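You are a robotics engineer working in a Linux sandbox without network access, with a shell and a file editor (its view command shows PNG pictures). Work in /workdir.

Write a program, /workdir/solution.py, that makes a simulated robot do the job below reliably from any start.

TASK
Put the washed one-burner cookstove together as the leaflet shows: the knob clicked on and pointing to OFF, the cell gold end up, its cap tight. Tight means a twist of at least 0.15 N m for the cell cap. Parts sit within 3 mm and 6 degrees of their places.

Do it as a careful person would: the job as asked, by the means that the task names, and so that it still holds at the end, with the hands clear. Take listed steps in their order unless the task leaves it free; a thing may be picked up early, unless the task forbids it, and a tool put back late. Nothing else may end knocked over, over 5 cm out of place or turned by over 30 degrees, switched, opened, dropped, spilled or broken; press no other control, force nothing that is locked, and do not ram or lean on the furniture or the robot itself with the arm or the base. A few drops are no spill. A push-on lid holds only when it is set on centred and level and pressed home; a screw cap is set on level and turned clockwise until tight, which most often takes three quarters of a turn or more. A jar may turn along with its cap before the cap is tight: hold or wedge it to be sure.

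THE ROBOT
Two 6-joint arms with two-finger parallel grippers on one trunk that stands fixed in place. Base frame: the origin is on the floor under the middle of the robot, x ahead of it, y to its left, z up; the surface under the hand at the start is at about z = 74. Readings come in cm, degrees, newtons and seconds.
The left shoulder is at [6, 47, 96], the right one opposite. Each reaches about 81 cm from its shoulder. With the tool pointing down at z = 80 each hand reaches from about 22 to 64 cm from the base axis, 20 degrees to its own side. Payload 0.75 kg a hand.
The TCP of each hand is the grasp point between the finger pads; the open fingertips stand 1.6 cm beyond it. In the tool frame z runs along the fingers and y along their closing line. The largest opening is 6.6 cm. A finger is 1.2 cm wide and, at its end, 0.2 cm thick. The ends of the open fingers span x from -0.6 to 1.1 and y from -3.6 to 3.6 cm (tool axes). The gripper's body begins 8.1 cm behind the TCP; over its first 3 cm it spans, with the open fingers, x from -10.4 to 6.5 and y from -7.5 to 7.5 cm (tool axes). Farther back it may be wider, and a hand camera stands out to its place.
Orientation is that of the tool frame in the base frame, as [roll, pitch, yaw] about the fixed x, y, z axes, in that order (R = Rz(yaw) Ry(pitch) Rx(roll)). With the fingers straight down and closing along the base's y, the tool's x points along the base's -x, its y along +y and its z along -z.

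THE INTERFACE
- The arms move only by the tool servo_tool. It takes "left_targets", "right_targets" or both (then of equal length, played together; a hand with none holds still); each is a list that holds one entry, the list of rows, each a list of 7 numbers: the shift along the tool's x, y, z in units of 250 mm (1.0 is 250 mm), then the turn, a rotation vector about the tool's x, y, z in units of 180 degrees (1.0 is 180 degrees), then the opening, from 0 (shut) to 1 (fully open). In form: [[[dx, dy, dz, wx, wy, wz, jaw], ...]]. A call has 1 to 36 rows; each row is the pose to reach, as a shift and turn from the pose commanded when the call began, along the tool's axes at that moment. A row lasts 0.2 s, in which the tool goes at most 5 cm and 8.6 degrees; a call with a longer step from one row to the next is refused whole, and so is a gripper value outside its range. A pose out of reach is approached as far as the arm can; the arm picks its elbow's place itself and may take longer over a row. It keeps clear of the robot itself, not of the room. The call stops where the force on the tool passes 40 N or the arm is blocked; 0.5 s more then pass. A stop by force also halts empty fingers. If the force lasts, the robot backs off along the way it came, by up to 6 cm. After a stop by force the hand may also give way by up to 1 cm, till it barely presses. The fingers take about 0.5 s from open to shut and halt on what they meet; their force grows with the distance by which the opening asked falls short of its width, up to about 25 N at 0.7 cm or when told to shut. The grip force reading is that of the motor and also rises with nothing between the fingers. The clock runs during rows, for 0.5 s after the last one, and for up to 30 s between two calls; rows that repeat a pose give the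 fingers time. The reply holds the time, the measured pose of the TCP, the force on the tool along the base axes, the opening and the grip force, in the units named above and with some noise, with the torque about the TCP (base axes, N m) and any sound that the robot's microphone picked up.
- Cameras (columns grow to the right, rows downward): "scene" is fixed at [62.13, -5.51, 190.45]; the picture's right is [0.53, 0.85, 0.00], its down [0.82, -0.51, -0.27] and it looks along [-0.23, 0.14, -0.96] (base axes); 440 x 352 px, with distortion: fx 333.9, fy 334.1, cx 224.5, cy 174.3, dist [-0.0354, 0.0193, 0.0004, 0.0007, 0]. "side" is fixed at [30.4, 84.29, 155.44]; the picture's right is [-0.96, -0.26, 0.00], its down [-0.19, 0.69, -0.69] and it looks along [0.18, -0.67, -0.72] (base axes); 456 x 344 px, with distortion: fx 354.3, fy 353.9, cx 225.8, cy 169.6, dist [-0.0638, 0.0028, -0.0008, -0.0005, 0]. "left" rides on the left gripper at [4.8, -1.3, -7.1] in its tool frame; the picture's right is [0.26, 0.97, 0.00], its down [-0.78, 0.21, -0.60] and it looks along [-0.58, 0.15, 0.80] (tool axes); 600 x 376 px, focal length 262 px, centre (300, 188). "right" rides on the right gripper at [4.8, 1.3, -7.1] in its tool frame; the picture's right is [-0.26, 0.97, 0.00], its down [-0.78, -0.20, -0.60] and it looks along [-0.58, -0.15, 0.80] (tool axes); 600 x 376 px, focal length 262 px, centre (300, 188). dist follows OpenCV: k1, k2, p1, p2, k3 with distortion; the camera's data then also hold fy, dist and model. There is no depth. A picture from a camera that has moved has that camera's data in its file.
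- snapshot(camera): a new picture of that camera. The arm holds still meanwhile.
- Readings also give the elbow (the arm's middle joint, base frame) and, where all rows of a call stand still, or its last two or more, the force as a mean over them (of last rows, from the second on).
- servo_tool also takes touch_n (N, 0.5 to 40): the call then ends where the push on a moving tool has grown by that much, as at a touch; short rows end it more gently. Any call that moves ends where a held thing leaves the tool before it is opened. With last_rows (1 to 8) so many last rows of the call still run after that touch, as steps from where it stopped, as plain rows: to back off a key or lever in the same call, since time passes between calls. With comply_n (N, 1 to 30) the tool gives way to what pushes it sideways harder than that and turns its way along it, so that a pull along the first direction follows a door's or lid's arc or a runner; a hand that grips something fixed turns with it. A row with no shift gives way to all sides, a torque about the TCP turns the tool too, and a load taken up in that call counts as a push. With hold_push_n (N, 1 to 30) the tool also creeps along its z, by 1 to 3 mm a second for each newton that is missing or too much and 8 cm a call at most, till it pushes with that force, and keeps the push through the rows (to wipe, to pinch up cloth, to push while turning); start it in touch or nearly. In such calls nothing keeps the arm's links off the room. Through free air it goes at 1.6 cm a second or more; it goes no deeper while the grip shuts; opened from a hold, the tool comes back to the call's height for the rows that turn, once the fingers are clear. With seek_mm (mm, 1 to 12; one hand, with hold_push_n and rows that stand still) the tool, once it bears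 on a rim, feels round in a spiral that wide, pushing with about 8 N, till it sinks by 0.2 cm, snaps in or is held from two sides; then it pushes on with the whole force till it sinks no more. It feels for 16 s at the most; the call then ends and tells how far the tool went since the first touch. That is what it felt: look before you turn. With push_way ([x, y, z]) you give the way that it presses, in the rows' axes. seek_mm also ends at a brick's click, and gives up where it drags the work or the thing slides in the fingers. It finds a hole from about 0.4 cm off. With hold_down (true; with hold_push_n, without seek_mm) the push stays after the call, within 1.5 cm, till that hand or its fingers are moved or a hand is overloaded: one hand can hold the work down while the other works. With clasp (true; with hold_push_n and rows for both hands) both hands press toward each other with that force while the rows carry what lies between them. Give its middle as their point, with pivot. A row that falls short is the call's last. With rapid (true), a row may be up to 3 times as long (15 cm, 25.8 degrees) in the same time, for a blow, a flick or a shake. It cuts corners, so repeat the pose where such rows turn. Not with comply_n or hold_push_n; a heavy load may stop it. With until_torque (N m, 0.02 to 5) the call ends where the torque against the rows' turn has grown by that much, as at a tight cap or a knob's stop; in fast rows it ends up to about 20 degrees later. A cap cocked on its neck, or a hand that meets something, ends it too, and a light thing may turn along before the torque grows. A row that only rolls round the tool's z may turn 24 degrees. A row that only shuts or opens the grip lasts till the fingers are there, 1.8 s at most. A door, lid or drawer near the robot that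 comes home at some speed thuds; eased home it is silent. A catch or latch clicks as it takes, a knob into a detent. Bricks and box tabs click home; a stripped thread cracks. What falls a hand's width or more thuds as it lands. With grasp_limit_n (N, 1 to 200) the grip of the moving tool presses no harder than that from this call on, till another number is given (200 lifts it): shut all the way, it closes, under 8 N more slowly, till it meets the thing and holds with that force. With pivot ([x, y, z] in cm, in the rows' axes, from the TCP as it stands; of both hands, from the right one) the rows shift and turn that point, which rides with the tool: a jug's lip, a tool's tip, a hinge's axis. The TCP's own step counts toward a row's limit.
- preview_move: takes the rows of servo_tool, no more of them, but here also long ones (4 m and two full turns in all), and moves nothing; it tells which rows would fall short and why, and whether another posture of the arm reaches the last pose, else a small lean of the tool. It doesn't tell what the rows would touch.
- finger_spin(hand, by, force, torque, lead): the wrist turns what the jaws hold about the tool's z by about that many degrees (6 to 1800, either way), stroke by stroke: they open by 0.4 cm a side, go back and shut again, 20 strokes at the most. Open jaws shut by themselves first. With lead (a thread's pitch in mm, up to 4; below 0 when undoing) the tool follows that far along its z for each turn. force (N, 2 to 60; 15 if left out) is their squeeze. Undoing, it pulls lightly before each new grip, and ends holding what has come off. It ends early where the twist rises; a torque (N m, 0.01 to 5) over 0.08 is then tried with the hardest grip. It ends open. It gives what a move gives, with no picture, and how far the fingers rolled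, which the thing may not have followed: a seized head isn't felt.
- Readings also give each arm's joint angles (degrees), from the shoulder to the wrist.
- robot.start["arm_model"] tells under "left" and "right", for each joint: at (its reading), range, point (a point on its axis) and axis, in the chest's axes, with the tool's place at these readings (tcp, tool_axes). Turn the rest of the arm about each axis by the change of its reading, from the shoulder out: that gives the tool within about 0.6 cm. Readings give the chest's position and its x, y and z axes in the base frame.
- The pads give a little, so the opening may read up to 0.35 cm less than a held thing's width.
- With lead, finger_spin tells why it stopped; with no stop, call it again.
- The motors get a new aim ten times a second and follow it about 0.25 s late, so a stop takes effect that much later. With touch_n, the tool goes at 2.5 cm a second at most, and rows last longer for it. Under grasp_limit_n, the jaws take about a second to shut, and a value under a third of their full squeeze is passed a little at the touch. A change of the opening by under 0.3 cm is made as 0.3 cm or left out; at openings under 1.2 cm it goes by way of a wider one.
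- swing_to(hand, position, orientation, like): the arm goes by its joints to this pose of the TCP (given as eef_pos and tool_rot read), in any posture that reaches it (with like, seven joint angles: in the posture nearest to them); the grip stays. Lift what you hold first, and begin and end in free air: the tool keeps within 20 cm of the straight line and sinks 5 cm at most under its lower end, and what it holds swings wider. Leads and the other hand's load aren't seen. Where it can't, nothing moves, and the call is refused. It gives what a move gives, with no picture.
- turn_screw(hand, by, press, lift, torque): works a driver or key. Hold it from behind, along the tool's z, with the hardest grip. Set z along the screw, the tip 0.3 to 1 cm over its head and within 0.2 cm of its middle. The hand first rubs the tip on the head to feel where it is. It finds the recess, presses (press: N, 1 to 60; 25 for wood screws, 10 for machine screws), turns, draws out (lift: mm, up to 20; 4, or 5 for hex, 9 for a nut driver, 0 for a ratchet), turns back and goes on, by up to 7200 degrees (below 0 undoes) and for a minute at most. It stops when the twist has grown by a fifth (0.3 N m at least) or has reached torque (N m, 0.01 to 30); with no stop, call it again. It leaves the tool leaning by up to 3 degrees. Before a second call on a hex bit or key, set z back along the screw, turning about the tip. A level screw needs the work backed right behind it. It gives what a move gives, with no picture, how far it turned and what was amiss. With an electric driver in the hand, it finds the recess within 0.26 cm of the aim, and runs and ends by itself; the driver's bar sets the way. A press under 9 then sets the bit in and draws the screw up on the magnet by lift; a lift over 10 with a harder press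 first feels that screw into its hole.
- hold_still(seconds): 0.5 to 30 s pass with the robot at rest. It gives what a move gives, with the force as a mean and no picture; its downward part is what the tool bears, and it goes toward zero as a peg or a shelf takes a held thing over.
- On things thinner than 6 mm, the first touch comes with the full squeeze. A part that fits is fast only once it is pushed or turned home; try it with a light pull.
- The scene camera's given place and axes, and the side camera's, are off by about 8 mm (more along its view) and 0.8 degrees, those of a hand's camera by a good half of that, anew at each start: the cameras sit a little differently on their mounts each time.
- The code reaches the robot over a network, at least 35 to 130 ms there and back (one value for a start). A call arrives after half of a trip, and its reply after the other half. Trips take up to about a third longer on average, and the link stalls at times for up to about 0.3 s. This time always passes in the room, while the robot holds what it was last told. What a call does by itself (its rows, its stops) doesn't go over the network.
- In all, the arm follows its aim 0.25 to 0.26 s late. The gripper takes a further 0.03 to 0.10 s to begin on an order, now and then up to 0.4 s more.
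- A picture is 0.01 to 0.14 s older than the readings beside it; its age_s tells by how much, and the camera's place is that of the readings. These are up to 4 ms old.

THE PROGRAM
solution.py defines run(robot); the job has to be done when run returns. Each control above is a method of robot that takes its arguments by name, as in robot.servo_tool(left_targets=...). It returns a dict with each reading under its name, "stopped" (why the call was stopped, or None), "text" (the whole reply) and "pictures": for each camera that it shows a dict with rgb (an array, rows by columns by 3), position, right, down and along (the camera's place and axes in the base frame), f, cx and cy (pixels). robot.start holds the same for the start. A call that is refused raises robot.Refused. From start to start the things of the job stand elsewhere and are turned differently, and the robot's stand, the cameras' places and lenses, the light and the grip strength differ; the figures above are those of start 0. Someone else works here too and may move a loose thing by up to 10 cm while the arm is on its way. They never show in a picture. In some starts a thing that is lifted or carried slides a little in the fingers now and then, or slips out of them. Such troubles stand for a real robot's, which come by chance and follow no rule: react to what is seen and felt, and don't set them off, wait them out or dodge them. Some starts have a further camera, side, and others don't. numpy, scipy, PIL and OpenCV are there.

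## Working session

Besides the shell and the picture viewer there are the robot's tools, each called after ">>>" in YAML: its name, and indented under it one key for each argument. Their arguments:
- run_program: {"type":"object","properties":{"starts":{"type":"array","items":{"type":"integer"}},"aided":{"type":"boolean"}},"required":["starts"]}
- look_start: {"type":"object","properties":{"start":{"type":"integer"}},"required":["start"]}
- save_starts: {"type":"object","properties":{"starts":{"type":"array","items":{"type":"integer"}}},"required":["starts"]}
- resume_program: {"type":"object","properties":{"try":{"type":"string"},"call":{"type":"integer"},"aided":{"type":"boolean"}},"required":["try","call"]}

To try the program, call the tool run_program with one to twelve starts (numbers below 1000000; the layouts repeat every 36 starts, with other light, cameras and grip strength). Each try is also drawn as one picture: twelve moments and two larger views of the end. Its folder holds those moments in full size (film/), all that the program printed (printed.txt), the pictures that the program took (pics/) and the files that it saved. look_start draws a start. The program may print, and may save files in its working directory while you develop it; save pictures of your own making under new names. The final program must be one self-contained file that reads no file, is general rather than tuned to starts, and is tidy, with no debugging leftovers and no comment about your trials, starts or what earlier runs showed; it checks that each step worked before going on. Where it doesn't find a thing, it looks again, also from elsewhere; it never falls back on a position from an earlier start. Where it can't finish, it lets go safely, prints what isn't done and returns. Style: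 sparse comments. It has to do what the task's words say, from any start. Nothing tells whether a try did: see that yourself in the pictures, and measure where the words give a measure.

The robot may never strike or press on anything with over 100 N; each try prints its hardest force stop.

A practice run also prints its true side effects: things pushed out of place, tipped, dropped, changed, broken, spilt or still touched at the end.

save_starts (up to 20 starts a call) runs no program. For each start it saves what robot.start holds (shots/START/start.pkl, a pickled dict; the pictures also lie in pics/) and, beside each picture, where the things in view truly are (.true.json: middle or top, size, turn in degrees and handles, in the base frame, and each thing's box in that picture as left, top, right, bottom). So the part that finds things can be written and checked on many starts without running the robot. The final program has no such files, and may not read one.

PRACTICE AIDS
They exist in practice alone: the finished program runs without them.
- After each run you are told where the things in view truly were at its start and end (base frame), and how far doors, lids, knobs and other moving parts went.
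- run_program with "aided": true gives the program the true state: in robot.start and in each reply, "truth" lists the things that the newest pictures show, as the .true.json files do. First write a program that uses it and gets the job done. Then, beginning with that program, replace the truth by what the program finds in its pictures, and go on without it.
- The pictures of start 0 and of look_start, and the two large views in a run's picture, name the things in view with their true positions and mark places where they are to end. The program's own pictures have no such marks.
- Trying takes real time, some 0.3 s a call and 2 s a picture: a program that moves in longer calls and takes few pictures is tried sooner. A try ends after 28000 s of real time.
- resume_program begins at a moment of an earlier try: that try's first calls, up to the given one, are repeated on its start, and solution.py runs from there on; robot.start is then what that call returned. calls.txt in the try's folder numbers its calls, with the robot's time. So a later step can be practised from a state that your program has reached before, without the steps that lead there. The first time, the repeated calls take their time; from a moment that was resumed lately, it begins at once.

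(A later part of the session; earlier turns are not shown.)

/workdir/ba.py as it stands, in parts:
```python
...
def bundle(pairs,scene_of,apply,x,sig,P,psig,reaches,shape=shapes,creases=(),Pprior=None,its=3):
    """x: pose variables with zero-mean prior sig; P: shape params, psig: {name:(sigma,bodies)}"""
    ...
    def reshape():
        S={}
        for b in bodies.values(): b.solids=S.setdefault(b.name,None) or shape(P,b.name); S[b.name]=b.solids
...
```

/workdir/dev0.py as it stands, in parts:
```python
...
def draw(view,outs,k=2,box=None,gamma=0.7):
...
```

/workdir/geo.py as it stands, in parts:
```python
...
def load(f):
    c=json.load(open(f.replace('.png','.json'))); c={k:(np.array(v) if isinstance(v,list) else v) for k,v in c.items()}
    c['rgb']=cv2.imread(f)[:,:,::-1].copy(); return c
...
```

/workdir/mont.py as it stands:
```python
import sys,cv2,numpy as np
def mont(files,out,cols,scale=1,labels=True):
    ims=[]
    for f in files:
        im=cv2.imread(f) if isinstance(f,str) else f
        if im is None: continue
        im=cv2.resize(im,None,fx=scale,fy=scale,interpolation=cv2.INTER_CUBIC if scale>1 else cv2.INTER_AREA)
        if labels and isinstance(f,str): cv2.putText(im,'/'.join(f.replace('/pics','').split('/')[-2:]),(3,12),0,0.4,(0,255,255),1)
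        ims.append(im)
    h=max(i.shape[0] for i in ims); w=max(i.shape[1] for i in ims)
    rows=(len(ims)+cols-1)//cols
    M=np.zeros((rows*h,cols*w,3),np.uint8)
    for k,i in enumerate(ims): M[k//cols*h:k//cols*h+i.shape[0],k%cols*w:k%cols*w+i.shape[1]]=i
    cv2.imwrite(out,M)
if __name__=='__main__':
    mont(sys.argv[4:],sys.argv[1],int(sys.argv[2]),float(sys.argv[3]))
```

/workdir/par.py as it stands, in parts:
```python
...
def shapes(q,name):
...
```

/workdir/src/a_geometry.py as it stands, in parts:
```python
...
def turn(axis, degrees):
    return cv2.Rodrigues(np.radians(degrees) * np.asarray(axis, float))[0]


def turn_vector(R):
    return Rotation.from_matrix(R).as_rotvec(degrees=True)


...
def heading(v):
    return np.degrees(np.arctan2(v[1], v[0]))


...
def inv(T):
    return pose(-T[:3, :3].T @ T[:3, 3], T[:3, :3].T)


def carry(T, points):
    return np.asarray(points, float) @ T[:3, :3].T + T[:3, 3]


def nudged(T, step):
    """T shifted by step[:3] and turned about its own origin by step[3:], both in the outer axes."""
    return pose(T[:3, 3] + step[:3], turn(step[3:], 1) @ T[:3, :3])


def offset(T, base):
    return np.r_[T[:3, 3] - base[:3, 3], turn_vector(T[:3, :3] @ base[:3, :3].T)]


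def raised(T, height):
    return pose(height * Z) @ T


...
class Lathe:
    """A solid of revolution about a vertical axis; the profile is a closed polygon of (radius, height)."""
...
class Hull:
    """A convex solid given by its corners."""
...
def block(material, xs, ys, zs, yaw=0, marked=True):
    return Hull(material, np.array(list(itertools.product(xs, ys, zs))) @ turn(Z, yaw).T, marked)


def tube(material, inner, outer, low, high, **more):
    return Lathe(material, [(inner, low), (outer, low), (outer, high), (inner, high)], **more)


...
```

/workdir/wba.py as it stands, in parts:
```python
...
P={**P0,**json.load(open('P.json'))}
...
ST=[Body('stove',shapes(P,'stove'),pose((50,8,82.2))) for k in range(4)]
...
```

View /workdir/v/a.png

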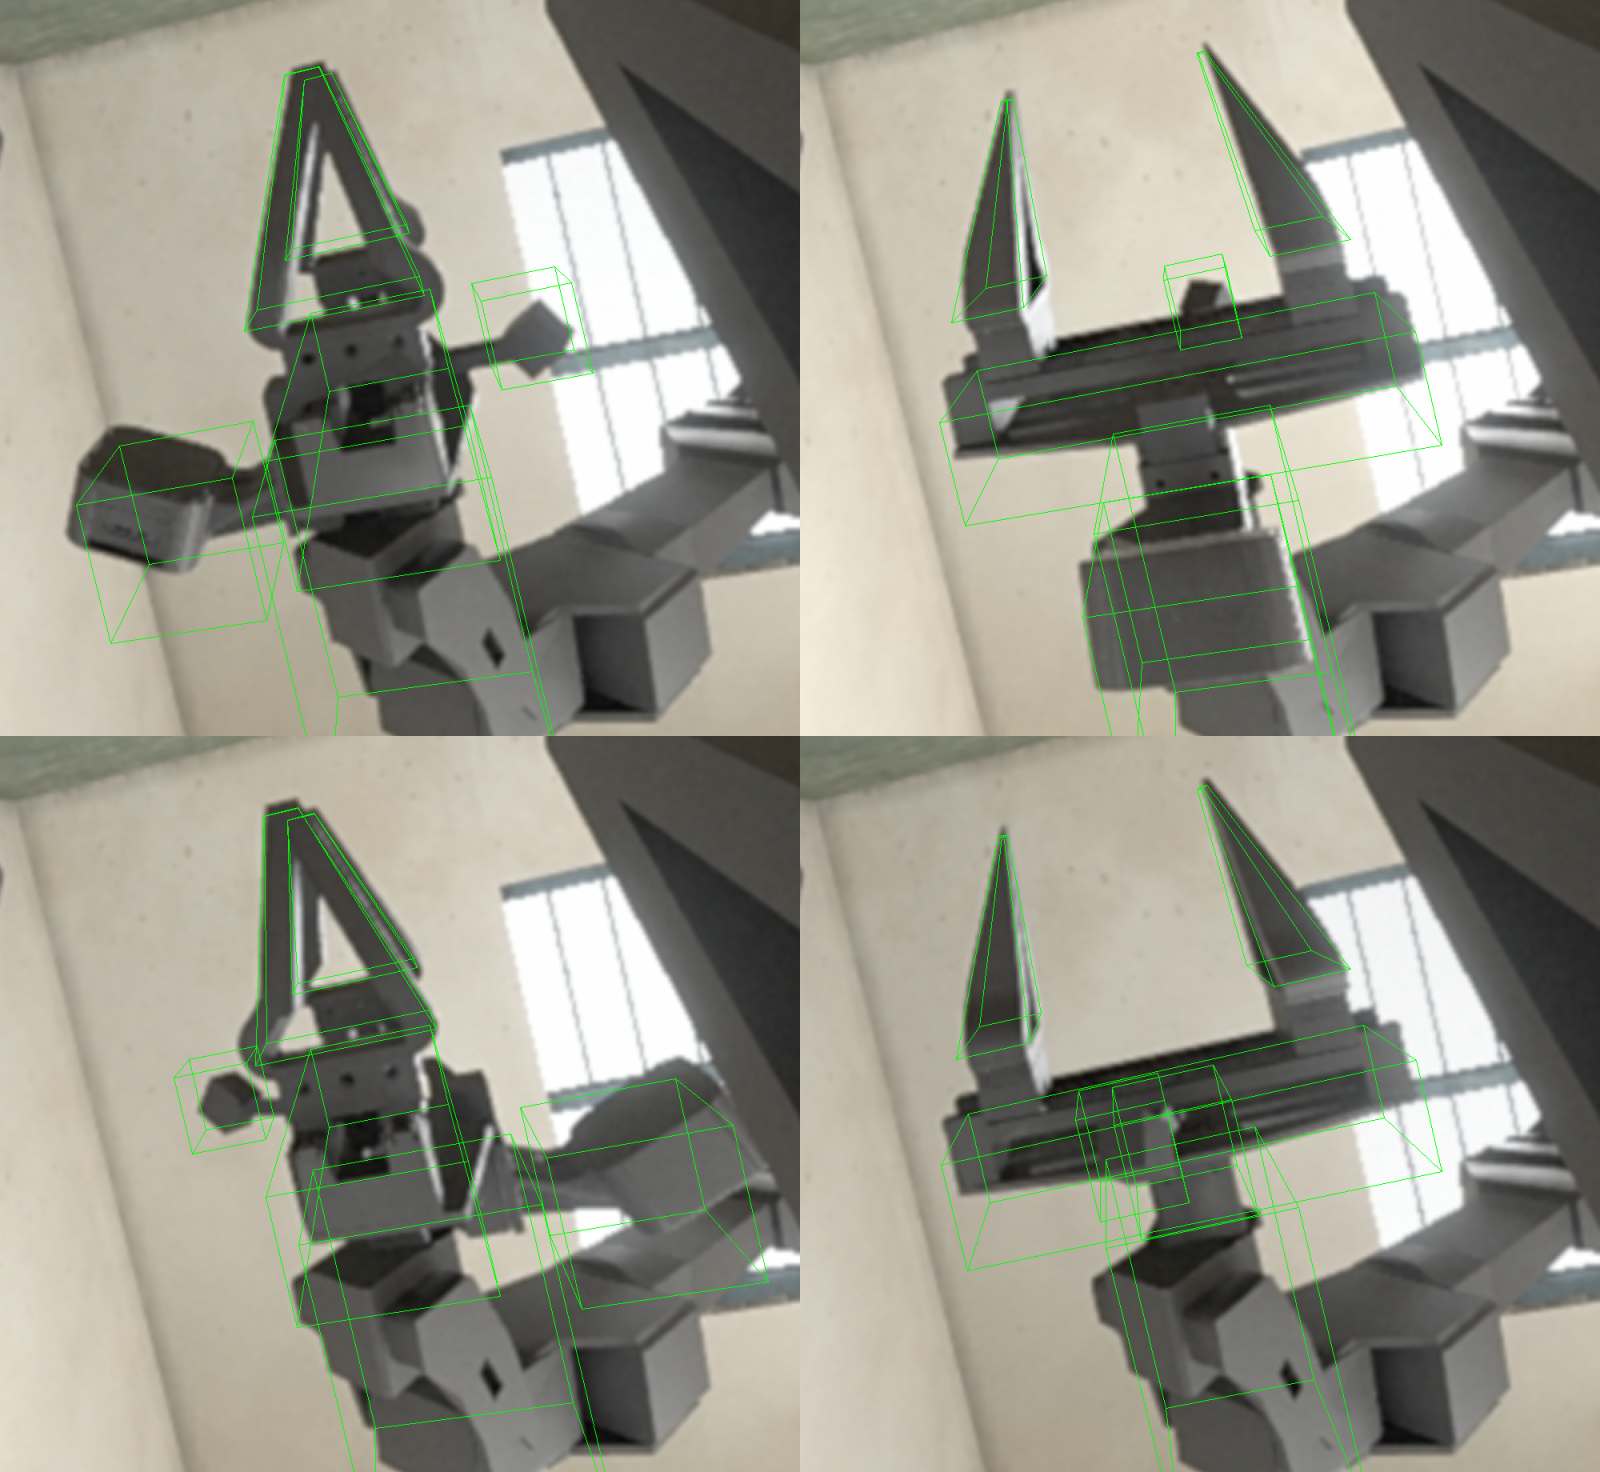

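View /workdir/v/b.png

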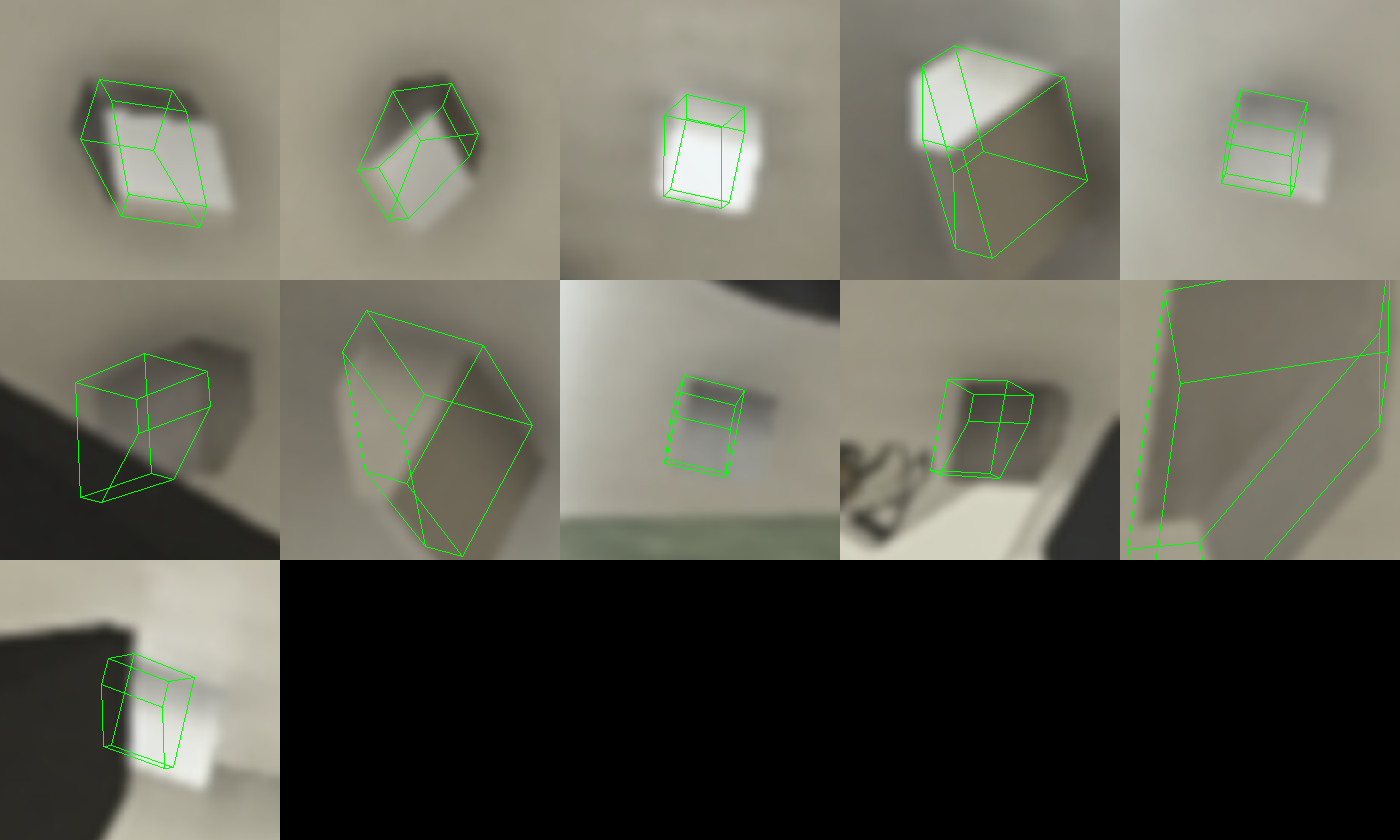

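```bash
cd /workdir && cat > wba3.py <<'E'
from wba import *
import wba
x,P1=pickle.load(open('wba2.pkl','rb')); P.update(P1)
X_=x.reshape(-1,6)
for k,v in enumerate(views):
    if 34<=v.i<55 and v.i>33:
        old=v.stove; v.stove=ST[2]; v.scene[-1]=ST[2]
        for j,(a,b) in enumerate(pairs):
            if a is v and b is old: pairs[j]=(v,ST[2])
        if v.i<41: X_[2+k]=0
def sh(p,name):
    if name=='cap': return [Lathe(DARK,[(0,0),(p['a_r0'],0),(p['a_r'],p['a_h']),(0,p['a_h'])])]
    return shapes(p,name)
P['a_r0']=1.95
ps={k:(.15,['stove']) for k in 'sx0 sx1 sy so so2 si sit sz wx wy wo wo2 wit wi wz px py br br2 bz bz1 pr pz tx ty0 ty1'.split()}
ps.update({k:(.15,['cap']) for k in 'a_r a_r0 a_h'.split()})
outs,sd=bundle(pairs,lambda v:v.scene,apply,x,sig,P,ps,[16,10,6,3,2,2],shape=sh,creases=('dish','tube','ring','top','cap','collar','cell','board'))
for b in ST: print(b.name,b.T[:3,3],turn_vector(b.T[:3,:3]))
for k,v in enumerate(views):
    if v.i>27: print(v.i,X_[2+k])
pickle.dump((x,P),open('wba3.pkl','wb'))
mont([draw(v,outs if i else [],4,(235,70,365,200)) for i in (0,1) for v in views if v.i in (47,48,49,51,33)],'v/a.png',5,.7)
E
python3 wba3.py
```

```text
16 median miss 0.262
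10 median miss 0.218
6 median miss 0.189
3 median miss 0.18
2 median miss 0.172
2 median miss 0.171
sx0=-18.012(0.01) sx1=10.005(0.01) sy=12.498(0.01) so=1.676(0.00) so2=1.555(0.01) si=1.269(0.01) sit=1.338(0.02) sz=1.366(0.01) wx=-14.005(0.01) wy=-7.506(0.01) wo=1.638(0.00) wo2=1.578(0.01) wit=1.530(0.05) wi=1.353(0.00) wz=1.166(0.01) px=-14.001(0.01) py=6.498(0.01) br=0.937(0.00) br2=0.792(0.01) bz=0.793(0.01) bz1=0.339(0.03) pr=0.288(0.00) pz=2.351(0.01) tx=0.845(0.01) ty0=2.783(0.01) ty1=3.699(0.01) a_r=1.858(0.00) a_r0=1.981(0.01) a_h=2.357(0.01)
stove [50.16  7.96 82.19] [-0.04  0.04  0.  ]
stove [50.17  7.94 82.19] [-0.02  0.02  0.02]
stove [50.15  7.56 82.26] [-0.02  0.02  1.81]
stove [50.14  7.58 82.23] [-0.01 -0.01  1.87]
28 [ 0.06  0.   -0.03  0.07 -0.05  0.06]
29 [ 0.08 -0.03 -0.07  0.07  0.    0.03]
30 [ 0.18 -0.03 -0.02 -0.05 -0.02  0.15]
31 [-0.04  0.06 -0.17  0.2   0.12 -0.17]
32 [ 0.16  0.    0.12 -0.35 -0.24  0.49]
33 [ 0.13  0.13 -0.11 -0.05  0.12  0.11]
34 [-0.08 -0.02 -0.11 -0.16  0.21  0.18]
35 [ 0.05 -0.21  0.38 -0.1  -0.39  0.12]
36 [ 0.02 -0.04  0.08 -0.15 -0.2   0.22]
37 [-0.02 -0.02  0.   -0.21  0.04  0.17]
38 [-0.03 -0.05 -0.02  0.09  0.01 -0.07]
39 [ 0.03 -0.06 -0.04 -0.02  0.01  0.07]
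40 [-0.03  0.05 -0.22  0.06  0.24 -0.08]
41 [ 0.17 -0.06  0.1  -0.08 -0.23  0.42]
42 [-0.04 -0.12  0.11  0.22 -0.06  0.02]
43 [-0.1  -0.11  0.16  0.39 -0.08 -0.49]
44 [ 0.2   0.27 -0.26  0.28  0.35  0.05]
45 [ 0.   -0.1   0.13  0.04 -0.23  0.08]
46 [-0.18 -0.15  0.19  0.42 -0.04 -0.64]
47 [-0.02 -0.13  0.11 -0.01 -0.11 -0.02]
48 [-0.08 -0.2   0.18  0.12 -0.05 -0.07]
49 [-0.03  0.08 -0.   -0.24  0.14  0.18]
50 [-0.04  0.02 -0.1   0.    0.03  0.01]
51 [-0.08  0.02 -0.12  0.09  0.07 -0.06]
52 [ 0.18  0.12 -0.08 -0.06  0.38  0.21]
53 [-0.06 -0.1   0.02 -0.04  0.05 -0.1 ]
54 [-0.05 -0.11  0.1  -0.32 -0.14  0.24]
56 [-0.01  0.09 -0.13 -0.13  0.01  0.07]
57 [ 0.01  0.14 -0.23 -0.53  0.14  0.46]
59 [ 0.06  0.17 -0.19 -0.37  0.02  0.17]
60 [ 0.04  0.18 -0.03 -0.29 -0.04  0.08]
```

View /workdir/v/a.png

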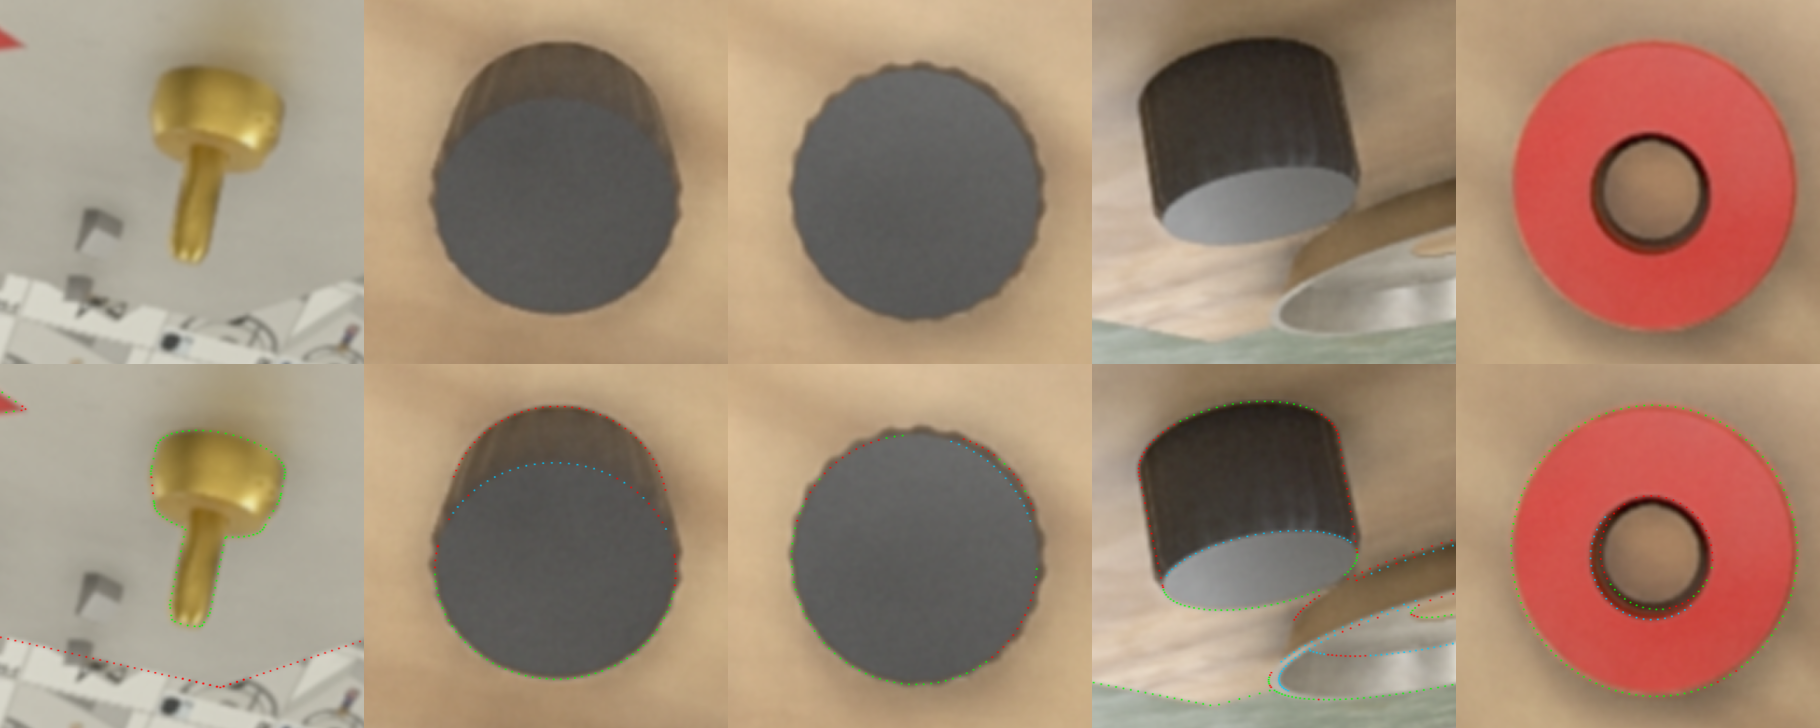

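```bash
cd /workdir && python3 - <<'E'
import pickle,numpy as np
np.set_printoptions(suppress=True,precision=2,linewidth=200)
S=[pickle.load(open(f'shots/{s}/start.pkl','rb')) for s in range(40)]
print({str(d['chest position'])+str(d['chest axes']) for d in S})
print(S[0]['arm_model']['left']); print(len({str([j['point'] for j in d['arm_model']['left']['joints']][:2]) for d in S}) if 'joints' in S[0]['arm_model']['left'] else '')
for k in ['left_eef_pos','right_eef_pos','left_tool_rot']: a=np.array([d[k] for d in S]); print(k,a.min(0),a.max(0))
print(S[0].keys(), S[0]['pictures']['left'].keys())
from mont import mont
mont([np.ascontiguousarray(S[s]['pictures'][c]['rgb'][:,:,::-1]) for s in (5,14,20,27,33) for c in ('scene','side','left','right')],'v/a.png',4,.8)
E
```

```text
{'[-0.0, 0.02, 95.99][[1.0, 0.0, 0.0], [0.0, 1.0, 0.0], [0.0, 0.0, 1.0]]', '[-0.0, 0.0, 95.98][[1.0, 0.0, 0.0], [0.0, 1.0, 0.0], [0.0, 0.0, 1.0]]', '[0.0, 0.0, 96.0][[1.0, 0.0, 0.0], [0.0, 1.0, 0.0], [0.0, 0.0, 1.0]]', '[0.0, 0.0, 95.99][[1.0, 0.0, 0.0], [0.0, 1.0, 0.0], [0.0, 0.0, 1.0]]', '[0.01, 0.01, 95.99][[1.0, 0.0, 0.0], [0.0, 1.0, 0.0], [0.0, 0.0, 1.0]]', '[-0.01, -0.0, 96.01][[1.0, 0.0, 0.0], [0.0, 1.0, 0.0], [0.0, 0.0, 1.0]]', '[0.0, 0.0, 96.01][[1.0, 0.0, 0.0], [0.0, 1.0, 0.0], [0.0, 0.0, 1.0]]', '[-0.03, -0.02, 96.02][[1.0, 0.0004, 0.0], [-0.0004, 1.0, 0.0], [0.0, 0.0, 1.0]]', '[0.01, -0.0, 95.99][[1.0, 0.0, 0.0], [0.0, 1.0, 0.0], [0.0, 0.0, 1.0]]', '[-0.0, -0.01, 96.01][[1.0, 0.0004, 0.0], [-0.0004, 1.0, 0.0], [0.0, 0.0, 1.0]]', '[-0.0, 0.01, 95.98][[1.0, 0.0, 0.0], [0.0, 1.0, 0.0], [0.0, 0.0, 1.0]]', '[0.0, -0.01, 96.0][[1.0, 0.0, 0.0], [0.0, 1.0, 0.0], [0.0, 0.0, 1.0]]', '[-0.0, 0.01, 96.01][[1.0, 0.0, 0.0], [0.0, 1.0, 0.0], [0.0, 0.0, 1.0]]', '[-0.01, 0.01, 96.01][[1.0, 0.0, 0.0], [0.0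, 1.0, 0.0], [0.0, 0.0, 1.0]]', '[-0.01, 0.01, 96.0][[1.0, 0.0, 0.0], [0.0, 1.0, 0.0], [0.0, 0.0, 1.0]]', '[0.01, 0.02, 95.99][[1.0, 0.0, 0.0], [0.0, 1.0, 0.0], [0.0, 0.0, 1.0]]', '[0.0, 0.02, 96.02][[1.0, 0.0, 0.0], [0.0, 1.0, 0.0], [0.0, 0.0, 1.0]]', '[0.01, 0.0, 95.99][[1.0, 0.0004, 0.0], [-0.0004, 1.0, 0.0], [0.0, 0.0, 1.0]]', '[-0.0, -0.01, 95.99][[1.0, 0.0, 0.0], [0.0, 1.0, 0.0], [0.0, 0.0, 1.0]]', '[0.02, 0.0, 96.0][[1.0, 0.0, 0.0], [0.0, 1.0, 0.0], [0.0, 0.0, 1.0]]', '[-0.01, 0.02, 96.0][[1.0, 0.0004, 0.0], [-0.0004, 1.0, 0.0], [0.0, 0.0, 1.0]]', '[0.0, -0.01, 96.0][[1.0, 0.0004, 0.0], [-0.0004, 1.0, 0.0], [0.0, 0.0, 1.0]]', '[-0.01, -0.0, 96.0][[1.0, 0.0, 0.0], [0.0, 1.0, 0.0], [0.0, 0.0, 1.0]]', '[-0.0, 0.0, 96.01][[1.0, 0.0004, 0.0], [-0.0004, 1.0, 0.0], [0.0, 0.0, 1.0]]', '[0.01, 0.0, 96.0][[1.0, 0.0, 0.0], [0.0, 1.0, 0.0], [0.0, 0.0, 1.0]]', '[0.0, -0.01, 95.99][[1.0, 0.0, 0.0], [0.0, 1.0, 0.0], [0.0, 0.0, 1.0]]', '[0.0, -0.0, 96.0][[1.0, 0.0004, 0.0], [-0.0004, 1.0, 0.0], [0.0, 0.0, 1.0]]', '[-0.01, -0.01, 95.98][[1.0, 0.0004, 0.0], [-0.0004, 1.0, 0.0], [0.0, 0.0, 1.0]]', '[0.01, -0.01, 96.0][[1.0, 0.0, 0.0], [0.0, 1.0, 0.0], [0.0, 0.0, 1.0]]', '[0.0, 0.01, 96.0][[1.0, 0.0, 0.0], [0.0, 1.0, 0.0], [0.0, 0.0, 1.0]]', '[-0.0, 0.02, 96.0][[1.0, 0.0, 0.0], [0.0, 1.0, 0.0], [0.0, 0.0, 1.0]]', '[0.0, 0.02, 95.99][[1.0, 0.0, 0.0], [0.0, 1.0, 0.0], [0.0, 0.0, 1.0]]', '[-0.0, 0.0, 96.0][[1.0, 0.0, 0.0], [0.0, 1.0, 0.0], [0.0, 0.0, 1.0]]', '[-0.02, -0.01, 95.99][[1.0, 0.0, 0.0], [0.0, 1.0, 0.0], [0.0, 0.0, 1.0]]', '[-0.02, 0.01, 95.98][[1.0, 0.0, 0.0], [0.0, 1.0, 0.0], [0.0, 0.0, 1.0]]', '[0.0, -0.0, 96.0][[1.0, 0.0, 0.0], [0.0, 1.0, 0.0], [0.0, 0.0, 1.0]]', '[-0.0, -0.0, 96.0][[1.0, 0.0, 0.0], [0.0, 1.0, 0.0], [0.0, 0.0, 1.0]]'}
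{'at': [51.37, 14.31, 0.0, 75.08, -0.01, 91.45, 51.31], 'range': [[-175.0, 175.0], [-104.0, 70.0], [0.0, 0.0], [2.0, 178.0], [-175.0, 175.0], [-105.0, 126.0], [-175.0, 175.0]], 'point': [[6.0, 47.0, -4.81], [6.0, 47.0, 0.0], [6.0, 47.0, 0.0], [14.23, 36.7, 27.6], [26.72, 21.08, 27.81], [32.96, 13.27, 27.91], [32.87, 13.39, 17.44]], 'axis': [[0.0, 0.0, -1.0], [0.7811, 0.6244, 0.0], [0.0, 0.0, 0.0], [0.7811, 0.6244, 0.0], [-0.6243, 0.7811, -0.0105], [0.7811, 0.6244, 0.0002], [0.0091, -0.0116, 0.9999]], 'slides': [False, False, False, False, False, False, False], 'tcp': [32.79, 13.5, 7.94], 'tool_axes': [[-1.0, 0.0002, 0.0083], [0.0003, 0.9999, 0.0116], [-0.0083, 0.0116, -0.9999]]}

left_eef_pos [26.27  2.76 99.88] [ 37.89  20.73 111.18]
right_eef_pos [ 25.99 -33.57  99.97] [ 40.35  -5.21 112.76]
left_tool_rot [ 179.2   -0.6 -180. ] [179.5  -0.2 180. ]
dict_keys(['stopped', 'text', 't', 'left_eef_pos', 'left_tool_rot', 'left_wrist_force', 'left_moment', 'left_gripper_width', 'left_gripper_force', 'left_joint angles', 'left_elbow', 'right_eef_pos', 'right_tool_rot', 'right_wrist_force', 'right_moment', 'right_gripper_width', 'right_gripper_force', 'right_joint angles', 'right_elbow', 'chest position', 'chest axes', 'pictures', 'arm_model']) dict_keys(['position', 'right', 'down', 'along', 'f', 'cx', 'cy', 'age_s', 'rgb'])
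```

View /workdir/v/a.png

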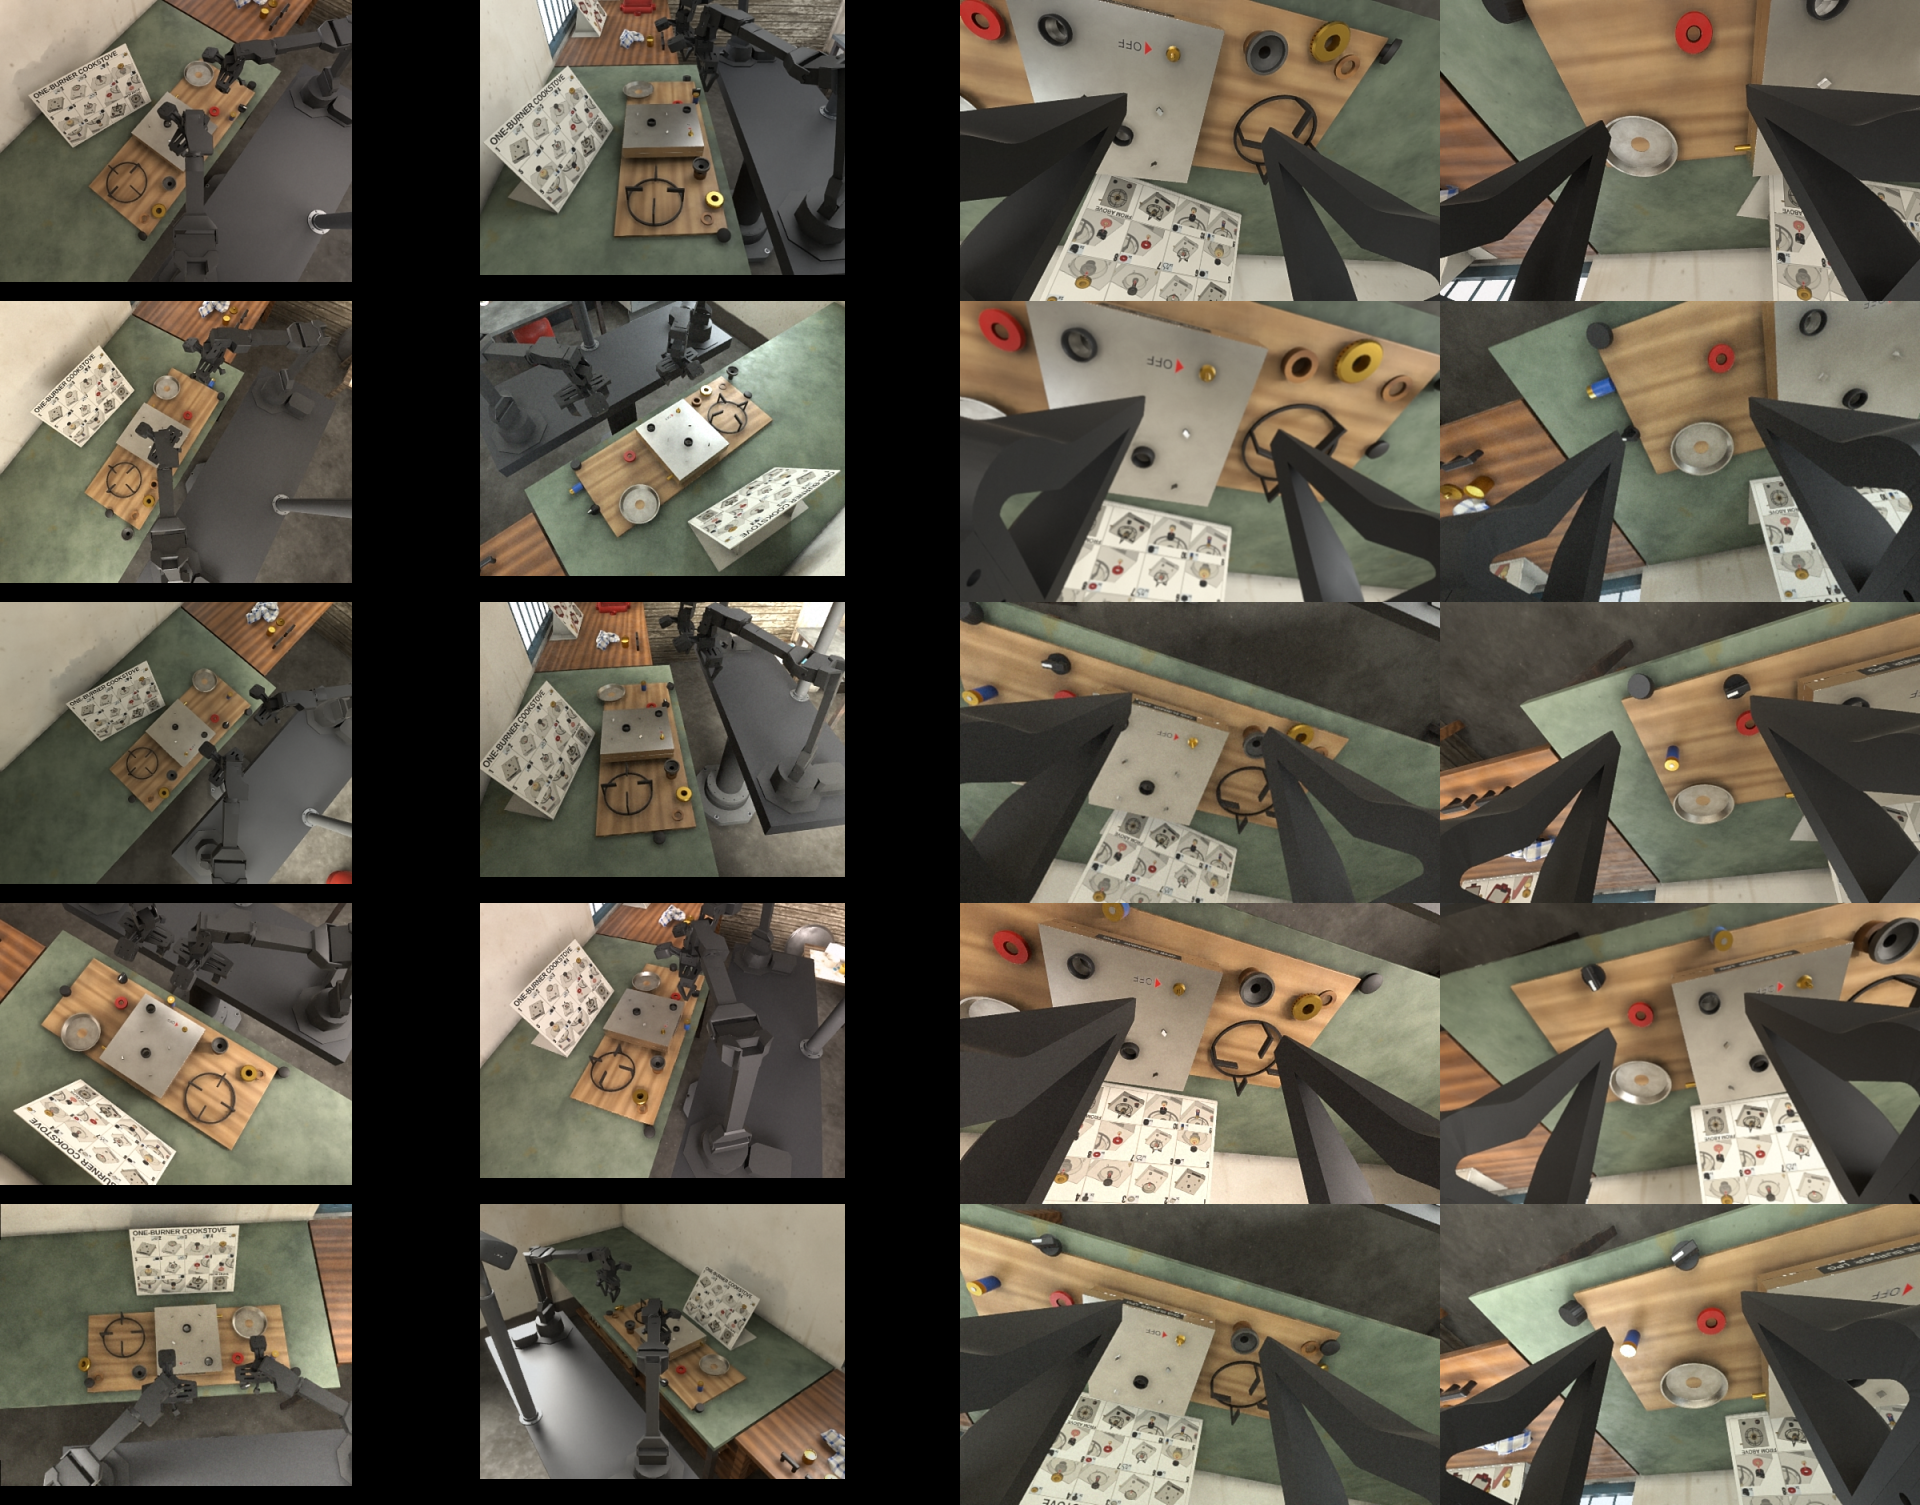

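```bash
cd /workdir && cat > src/b_models.py <<'E'


# ---------------------------------------------------------------- what things look like

OTHER, DARK, STEEL, MIRROR, WOOD, STAIN, BENCH, BRASS, RED, BLUE, WHITE = range(11)
TONE, SPREAD = np.hsplit(np.array([
    (4.6, .01, .04, .70, .050, .070),
    (3.9, .01, .02, .35, .040, .055),
    (5.1, .01, .03, .30, .015, .025),
    (4.6, .07, .11, .40, .045, .050),
    (5.0, .10, .16, .25, .025, .030),
    (4.6, .16, .22, .35, .040, .040),
    (4.7, -.04, .045, .30, .015, .020),
    (4.8, .10, .33, .35, .035, .060),
    (4.6, .50, .27, .30, .080, .050),
    (4.3, -.12, -.30, .40, .050, .100),
    (5.5, 0, .01, .15, .015, .020)]), 2)

BENCH_Z, BOARD_THICKNESS, STOVE_HEIGHT = 74., 1.2, 7.
WELL, SPINDLE = (-14, -7.5), (-14, 6.5)
OFF = -90

# The stove's origin is on its top under the burner, the board's in the middle of its top, a part's under its middle.
STOVE = [
    block(STEEL, (-18, 10), (-12.5, 12.5), (-.02, 0)),
    block(MIRROR, (-18, 10), (-12.5, 12.5), (-6, -.02), marked=False),
    block(BRASS, (5, 8), (-15, -12.5), (-4, -2.5), marked=False),
    Lathe(DARK, [(1.27, 0), (1.68, 0), (1.68, 1.07), (1.555, 1.37), (1.34, 1.37), (1.27, 1.07)]),
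    Lathe(DARK, [(1.35, 0), (1.64, 0), (1.64, .97), (1.58, 1.17), (1.53, 1.17), (1.35, .97)], WELL),
    Lathe(BRASS, [(0, 0), (.94, 0), (.94, .34), (.79, .79), (.29, .79), (.29, 2.15), (.22, 2.35), (0, 2.35)], SPINDLE),
    Hull(RED, [(SPINDLE[0] + x, SPINDLE[1] - y, z) for x, y in ((0, 2.79), (.85, 3.7), (-.85, 3.7)) for z in (0, .02)]),
    *(block(STEEL, (7.5, 8), (-.4, .4), (0, .9), yaw, marked=False) for yaw in range(45, 360, 90))]
STOVE_ON_BOARD = pose((5.15, 0, STOVE_HEIGHT))
BOARD = [
    block(WOOD, (-16.5, 16.5), (-41, 41), (-BOARD_THICKNESS, 0)),
    tube(STAIN, 1.37, 2.2, 0, 2.2, at=(-11, 19.5)),
    tube(STAIN, 1.2, 2., 0, .6, at=(-11, 36.5)),
    tube(WOOD, 0, 1.5, 0, .65, at=(-6.5, -20), marked=False)]
WORKBENCH = [block(BENCH, (-22, 55), (-54, 100), (-6, -BOARD_THICKNESS), marked=False)]
LEAFLET = [Hull(OTHER, [(x, y, z) for x, z in ((21, -1.2), (30, 27), (46, -1.2)) for y in (-24, 24)], marked=False)]
ROBOT_STAND = [block(OTHER, (-20, 18), (-62, 62), (76, 85), marked=False)]


class Part(Body):
    """A loose part, with its seat on the stove, how deep it goes into that, and where the fingers take it."""

    def __init__(self, name, solids, seat, depth, width, tips, period=0, yaw=0):
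        super().__init__(name, solids)
        self.seat, self.depth = pose(seat, turn(Z, yaw)), depth
        self.width, self.tips, self.period = width, tips, period
        self.material = solids[0].material
        self.radius, self.height = np.hypot(*self.corners[:, :2].T).max(), self.corners[:, 2].max()
        self.fitted = False

    def middle(self):
        return carry(self.T, Z * self.height / 2)


def parts_in_order():
    prongs = [block(DARK, radii, (-.27, .27), heights, yaw) for yaw in range(0, 360, 90)
              for radii, heights in (((8.32, 8.86), (.63, 5.32)), ((3.66, 8.86), (5.32, 6.95)))]
    return [
        Part('drip dish', [Lathe(STEEL, [(1.82, 0), (6.2, 0), (7.28, 1.72), (6.97, 1.72), (6.05, .15), (1.82, .15)])],
             seat=(0, 0, 0), depth=1.4, width=.25, tips=.55),
        Part('mixing tube', [Lathe(DARK, [(.8, 0), (1.2, 0), (1.2, 3.35), (2.9, 4.6), (2.9, 5.8), (2.46, 5.8),
                                          (2.46, 5.04), (.8, 3.93)])],
             seat=(0, 0, -2), depth=3.4, width=5.8, tips=4.5),
        Part('brass ring', [Lathe(BRASS, [(1.1, 0), (2.2, 0), (2.2, .6), (2.89, .6), (2.9, 1.56), (2.6, 1.95),
                                          (1.2, 1.95)])],
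             seat=(0, 0, 3.2), depth=.6, width=5.8, tips=.7),
        Part('burner top', [Lathe(DARK, [(0, 0), (.95, 0), (.95, .77), (2, .77), (2, 1.67), (0, 1.9)])],
             seat=(0, 0, 4.4), depth=.75, width=4., tips=.85),
        Part('pan support', [tube(DARK, 8.22, 8.78, 0, .63), *prongs],
             seat=(0, 0, 0), depth=.9, width=.54, tips=5.2, period=90),
        Part('collar', [tube(RED, 1.02, 2.39, 0, .92)],
             seat=(*SPINDLE, 0), depth=.8, width=4.8, tips=.2),
        Part('knob', [tube(DARK, 0, 1.9, 0, 1), block(DARK, (-1.86, 1.86), (-.57, .57), (1, 2.82)),
                      block(WHITE, (.09, 1.73), (-.22, .22), (2.82, 2.84))],
             seat=(*SPINDLE, 1), depth=1.4, width=1.14, tips=1.15, period=360, yaw=OFF),
        Part('cell', [tube(BLUE, 0, 1.29, 0, 3.67), tube(BRASS, 0, 1.29, 3.67, 4.78), tube(MIRROR, 0, .4, 4.78, 5)],
             seat=(*WELL, -3), depth=4.2, width=2.6, tips=3.6),
        Part('cap', [Lathe(DARK, [(0, 0), (1.98, 0), (1.86, 2.36), (0, 2.36)])],
             seat=(*WELL, 0), depth=1.2, width=4., tips=.7)]


def finger(side):
    """One finger, with its pad at the origin."""
    def hull(sections, **more):
        return Hull(DARK, [(x, side * y, z) for z, xs, ys in sections for x in xs for y in ys], **more)
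    return [hull([(1.585, (-.176, .818), (.004, .171)), (-4.5, (-2.342, 2.037), (.595, 2.844))]),
            hull([(-3.4, (-1.9, 1.85), (.5, 2.3)), (-5, (-2.6, 3.3), (.6, 3)), (-6.5, (-2.6, 3.3), (.6, 3))],
                 marked=False)]


FINGERS = {side: finger(side) for side in (1, -1)}
TIP = np.array([.32, 0, 1.585])
OPENING = 6.6
E
cat > src/d_arm.py <<'E'


# ---------------------------------------------------------------- the arms

UPPER_ARM, ELBOW_SET, FOREARM, HAND = 30.585, 11.225, 30., 19.97
LOWEST = np.array([-120, -95, 24, -130, 13, -168])
HIGHEST = np.array([120, 67, 168, 130, 121, 168])
DOWN = np.diag([-1., 1, -1])


class Arm:
    """One arm. A posture is its six joint angles as read; a pose is that of the TCP where it truly is."""

    def __init__(self, robot, name):
        self.robot, self.name = robot, name
        self.side = 1 if name == 'left' else -1
        self.shoulder = np.add(robot.start['chest position'], robot.start['arm_model'][name]['point'][1]).round(1)
        # What the readings are off by: a shift, lasting joint offsets, and joint offsets that go with the posture.
        self.error = np.zeros(15)
        self.wander = np.array([.15, .2, .25, .35, .35, .4]) ** 2
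        self.doubt = np.diag(np.r_[np.array([1.5, 1.5, .3, 1, 1, 1.5, 2.5, 2.5, 2.5]) ** 2, self.wander])
        # How far each joint's order has to run ahead of it against friction, going down and going up.
        self.drag = np.array([[-.15, -1.8, -.35, -.2, -.4, -.35], [.15, .45, .4, .2, .2, .2]])
        self.jaw, self.load, self.q = OPENING, None, None
        self.note(robot.start)
        self.ordered = self.read

    def note(self, reply):
        self.reply = reply
        self.read = pose(self.reading('eef_pos'), Rotation.from_euler('xyz', self.reading('tool_rot'), True).as_matrix())
        self.width = self.reading('gripper_width')
        before, self.q = self.q, self.joints(self.read)
        if before is not None:
            kept = np.exp(-.1 - np.abs(self.q - before).max() / 40)
            fade = np.r_[np.ones(9), np.full(6, kept)]
            self.error *= fade
            self.doubt = self.doubt * np.outer(fade, fade) + np.diag(np.r_[np.zeros(9), self.wander * (1 - kept ** 2)])

    def reading(self, what):
        return np.array(self.reply[f'{self.name}_{what}'], float)

    def forward(self, q):
        base = turn(Z, q[0])
        forearm = base @ turn(Y, q[1] + q[2])
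        R = forearm @ turn(Z, q[3]) @ turn(Y, q[4]) @ turn(Z, q[5])
        upper = base @ turn(Y, q[1] + ELBOW_SET)
        return pose(self.shoulder + UPPER_ARM * upper[:, 2] + FOREARM * forearm[:, 2] + HAND * R[:, 2], R)

    def joints(self, T):
        wrist = T[:3, 3] - HAND * T[:3, 2] - self.shoulder
        span, slope, waist = np.linalg.norm(wrist), heading((wrist[2], np.hypot(*wrist[:2]))), heading(wrist)
        up, down = (np.degrees(np.arccos(np.clip((a * a + span * span - b * b) / (2 * a * span), -1, 1)))
                    for a, b in ((UPPER_ARM, FOREARM), (FOREARM, UPPER_ARM)))
        W = (turn(Z, waist) @ turn(Y, slope + down)).T @ T[:3, :3]
        return np.array([waist, slope - up - ELBOW_SET, up + down + ELBOW_SET, heading(W[:, 2]),
                         heading((W[2, 2], np.hypot(*W[:2, 2]))), heading((-W[2, 0], W[2, 1]))])

    def pose(self, q=None, error=None):
        q, error = self.q if q is None else q, self.error if error is None else error
        return pose(error[:3]) @ self.forward(q + error[3:9] + error[9:])

    def posture(self, T):
        return self.joints(pose(-self.error[:3]) @ T) - self.error[3:9] - self.error[9:]

    def reaches(self, T, spare=0):
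        q = self.posture(T)
        return (q > LOWEST + spare).all() and (q < HIGHEST - spare).all()

    def send(self, orders, **options):
        """Plays the ordered poses as rows; tells whether they all ran."""
        for first in range(0, len(orders), 36):
            steps = [inv(self.ordered) @ T for T in orders[first:first + 36]]
            rows = [[*(T[:3, 3] / 25).tolist(), *(turn_vector(T[:3, :3]) / 180).tolist(), float(self.jaw / OPENING)]
                    for T in steps]
            self.note(self.robot.servo_tool(**{f'{self.name}_targets': [rows]}, **options))
            self.ordered = self.ordered @ steps[-1]
            if self.reply['stopped']:
                self.ordered = self.read
                return False
        return True

    def follow(self, postures, **options):
        lead, last, orders = self.joints(self.ordered) - self.q, self.q, []
        for q in postures:
            moving = np.abs(q - last) > .03
            wanted = np.where(moving, self.drag[(q > last).astype(int), range(6)], lead)
            lead = lead + np.clip(wanted - lead, -1.2, 1.2)
            last = np.where(moving, q, last)
            orders.append(self.forward(q + lead))
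        return self.send(orders, **options)
E
cat > t2.py <<'E'

import pickle
np.set_printoptions(suppress=True,precision=2,linewidth=200)
def run(robot):
    A=Arm(robot,'left'); B=Arm(robot,'right'); rng=np.random.default_rng(0); log=[]
    def go(a,T,n):
        q=a.posture(T); s=(1-np.cos(np.linspace(0,np.pi,n+1)[1:]))/2
        a.follow([a.q+(q-a.q)*k for k in s])
    go(B,pose((30,-40,102),DOWN),16)
    for p,az,t in [((52,5,92),-42,25),((33,33,90),-30,0)]:
        T0=pose(p,turn(Z,az)@turn(Y,-t)@DOWN)
        for mode in ['lead','plain','wrist']:
            for trial in range(6):
                go(A,raised(T0,4),14 if mode=='lead' and trial==0 else 4)
                go(A,T0,8); out=[offset(A.pose(),T0)[:3]@turn(Z,az)]
                goal=nudged(T0,np.r_[rng.normal(0,.2,2),-.3,0,0,0])
                for k in range(4):
                    q0,o0=A.q,A.joints(A.ordered)
                    e=goal[:3,3]-A.pose()[:3,3]
                    if mode=='lead': go(A,goal,3)
                    elif mode=='plain': A.send([pose(e*s)@A.ordered for s in (.33,.67,1)])
                    else:
                        J=np.stack([(A.pose(A.q+d)[:3,3]-A.pose()[:3,3]) for d in np.eye(6)[[3,4]]],1)
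                        d=np.zeros(6); d[[3,4]]=np.linalg.solve(J[:2],e[:2]); A.send([A.forward(o0+d*s) for s in (.33,.67,1)])
                    log.append((mode,q0,o0,A.q,A.joints(A.ordered)))
                    out.append(offset(A.pose(),goal)[:3]@turn(Z,az))
                print(mode,*[(o*10).round(1) for o in out],offset(A.pose(),goal)[3:].round(1))
    pickle.dump(log,open('log.pkl','wb'))
E
cat src/a_geometry.py src/b_models.py src/c_vision.py src/d_arm.py t2.py > solution.py
```

```text
(no output)
```

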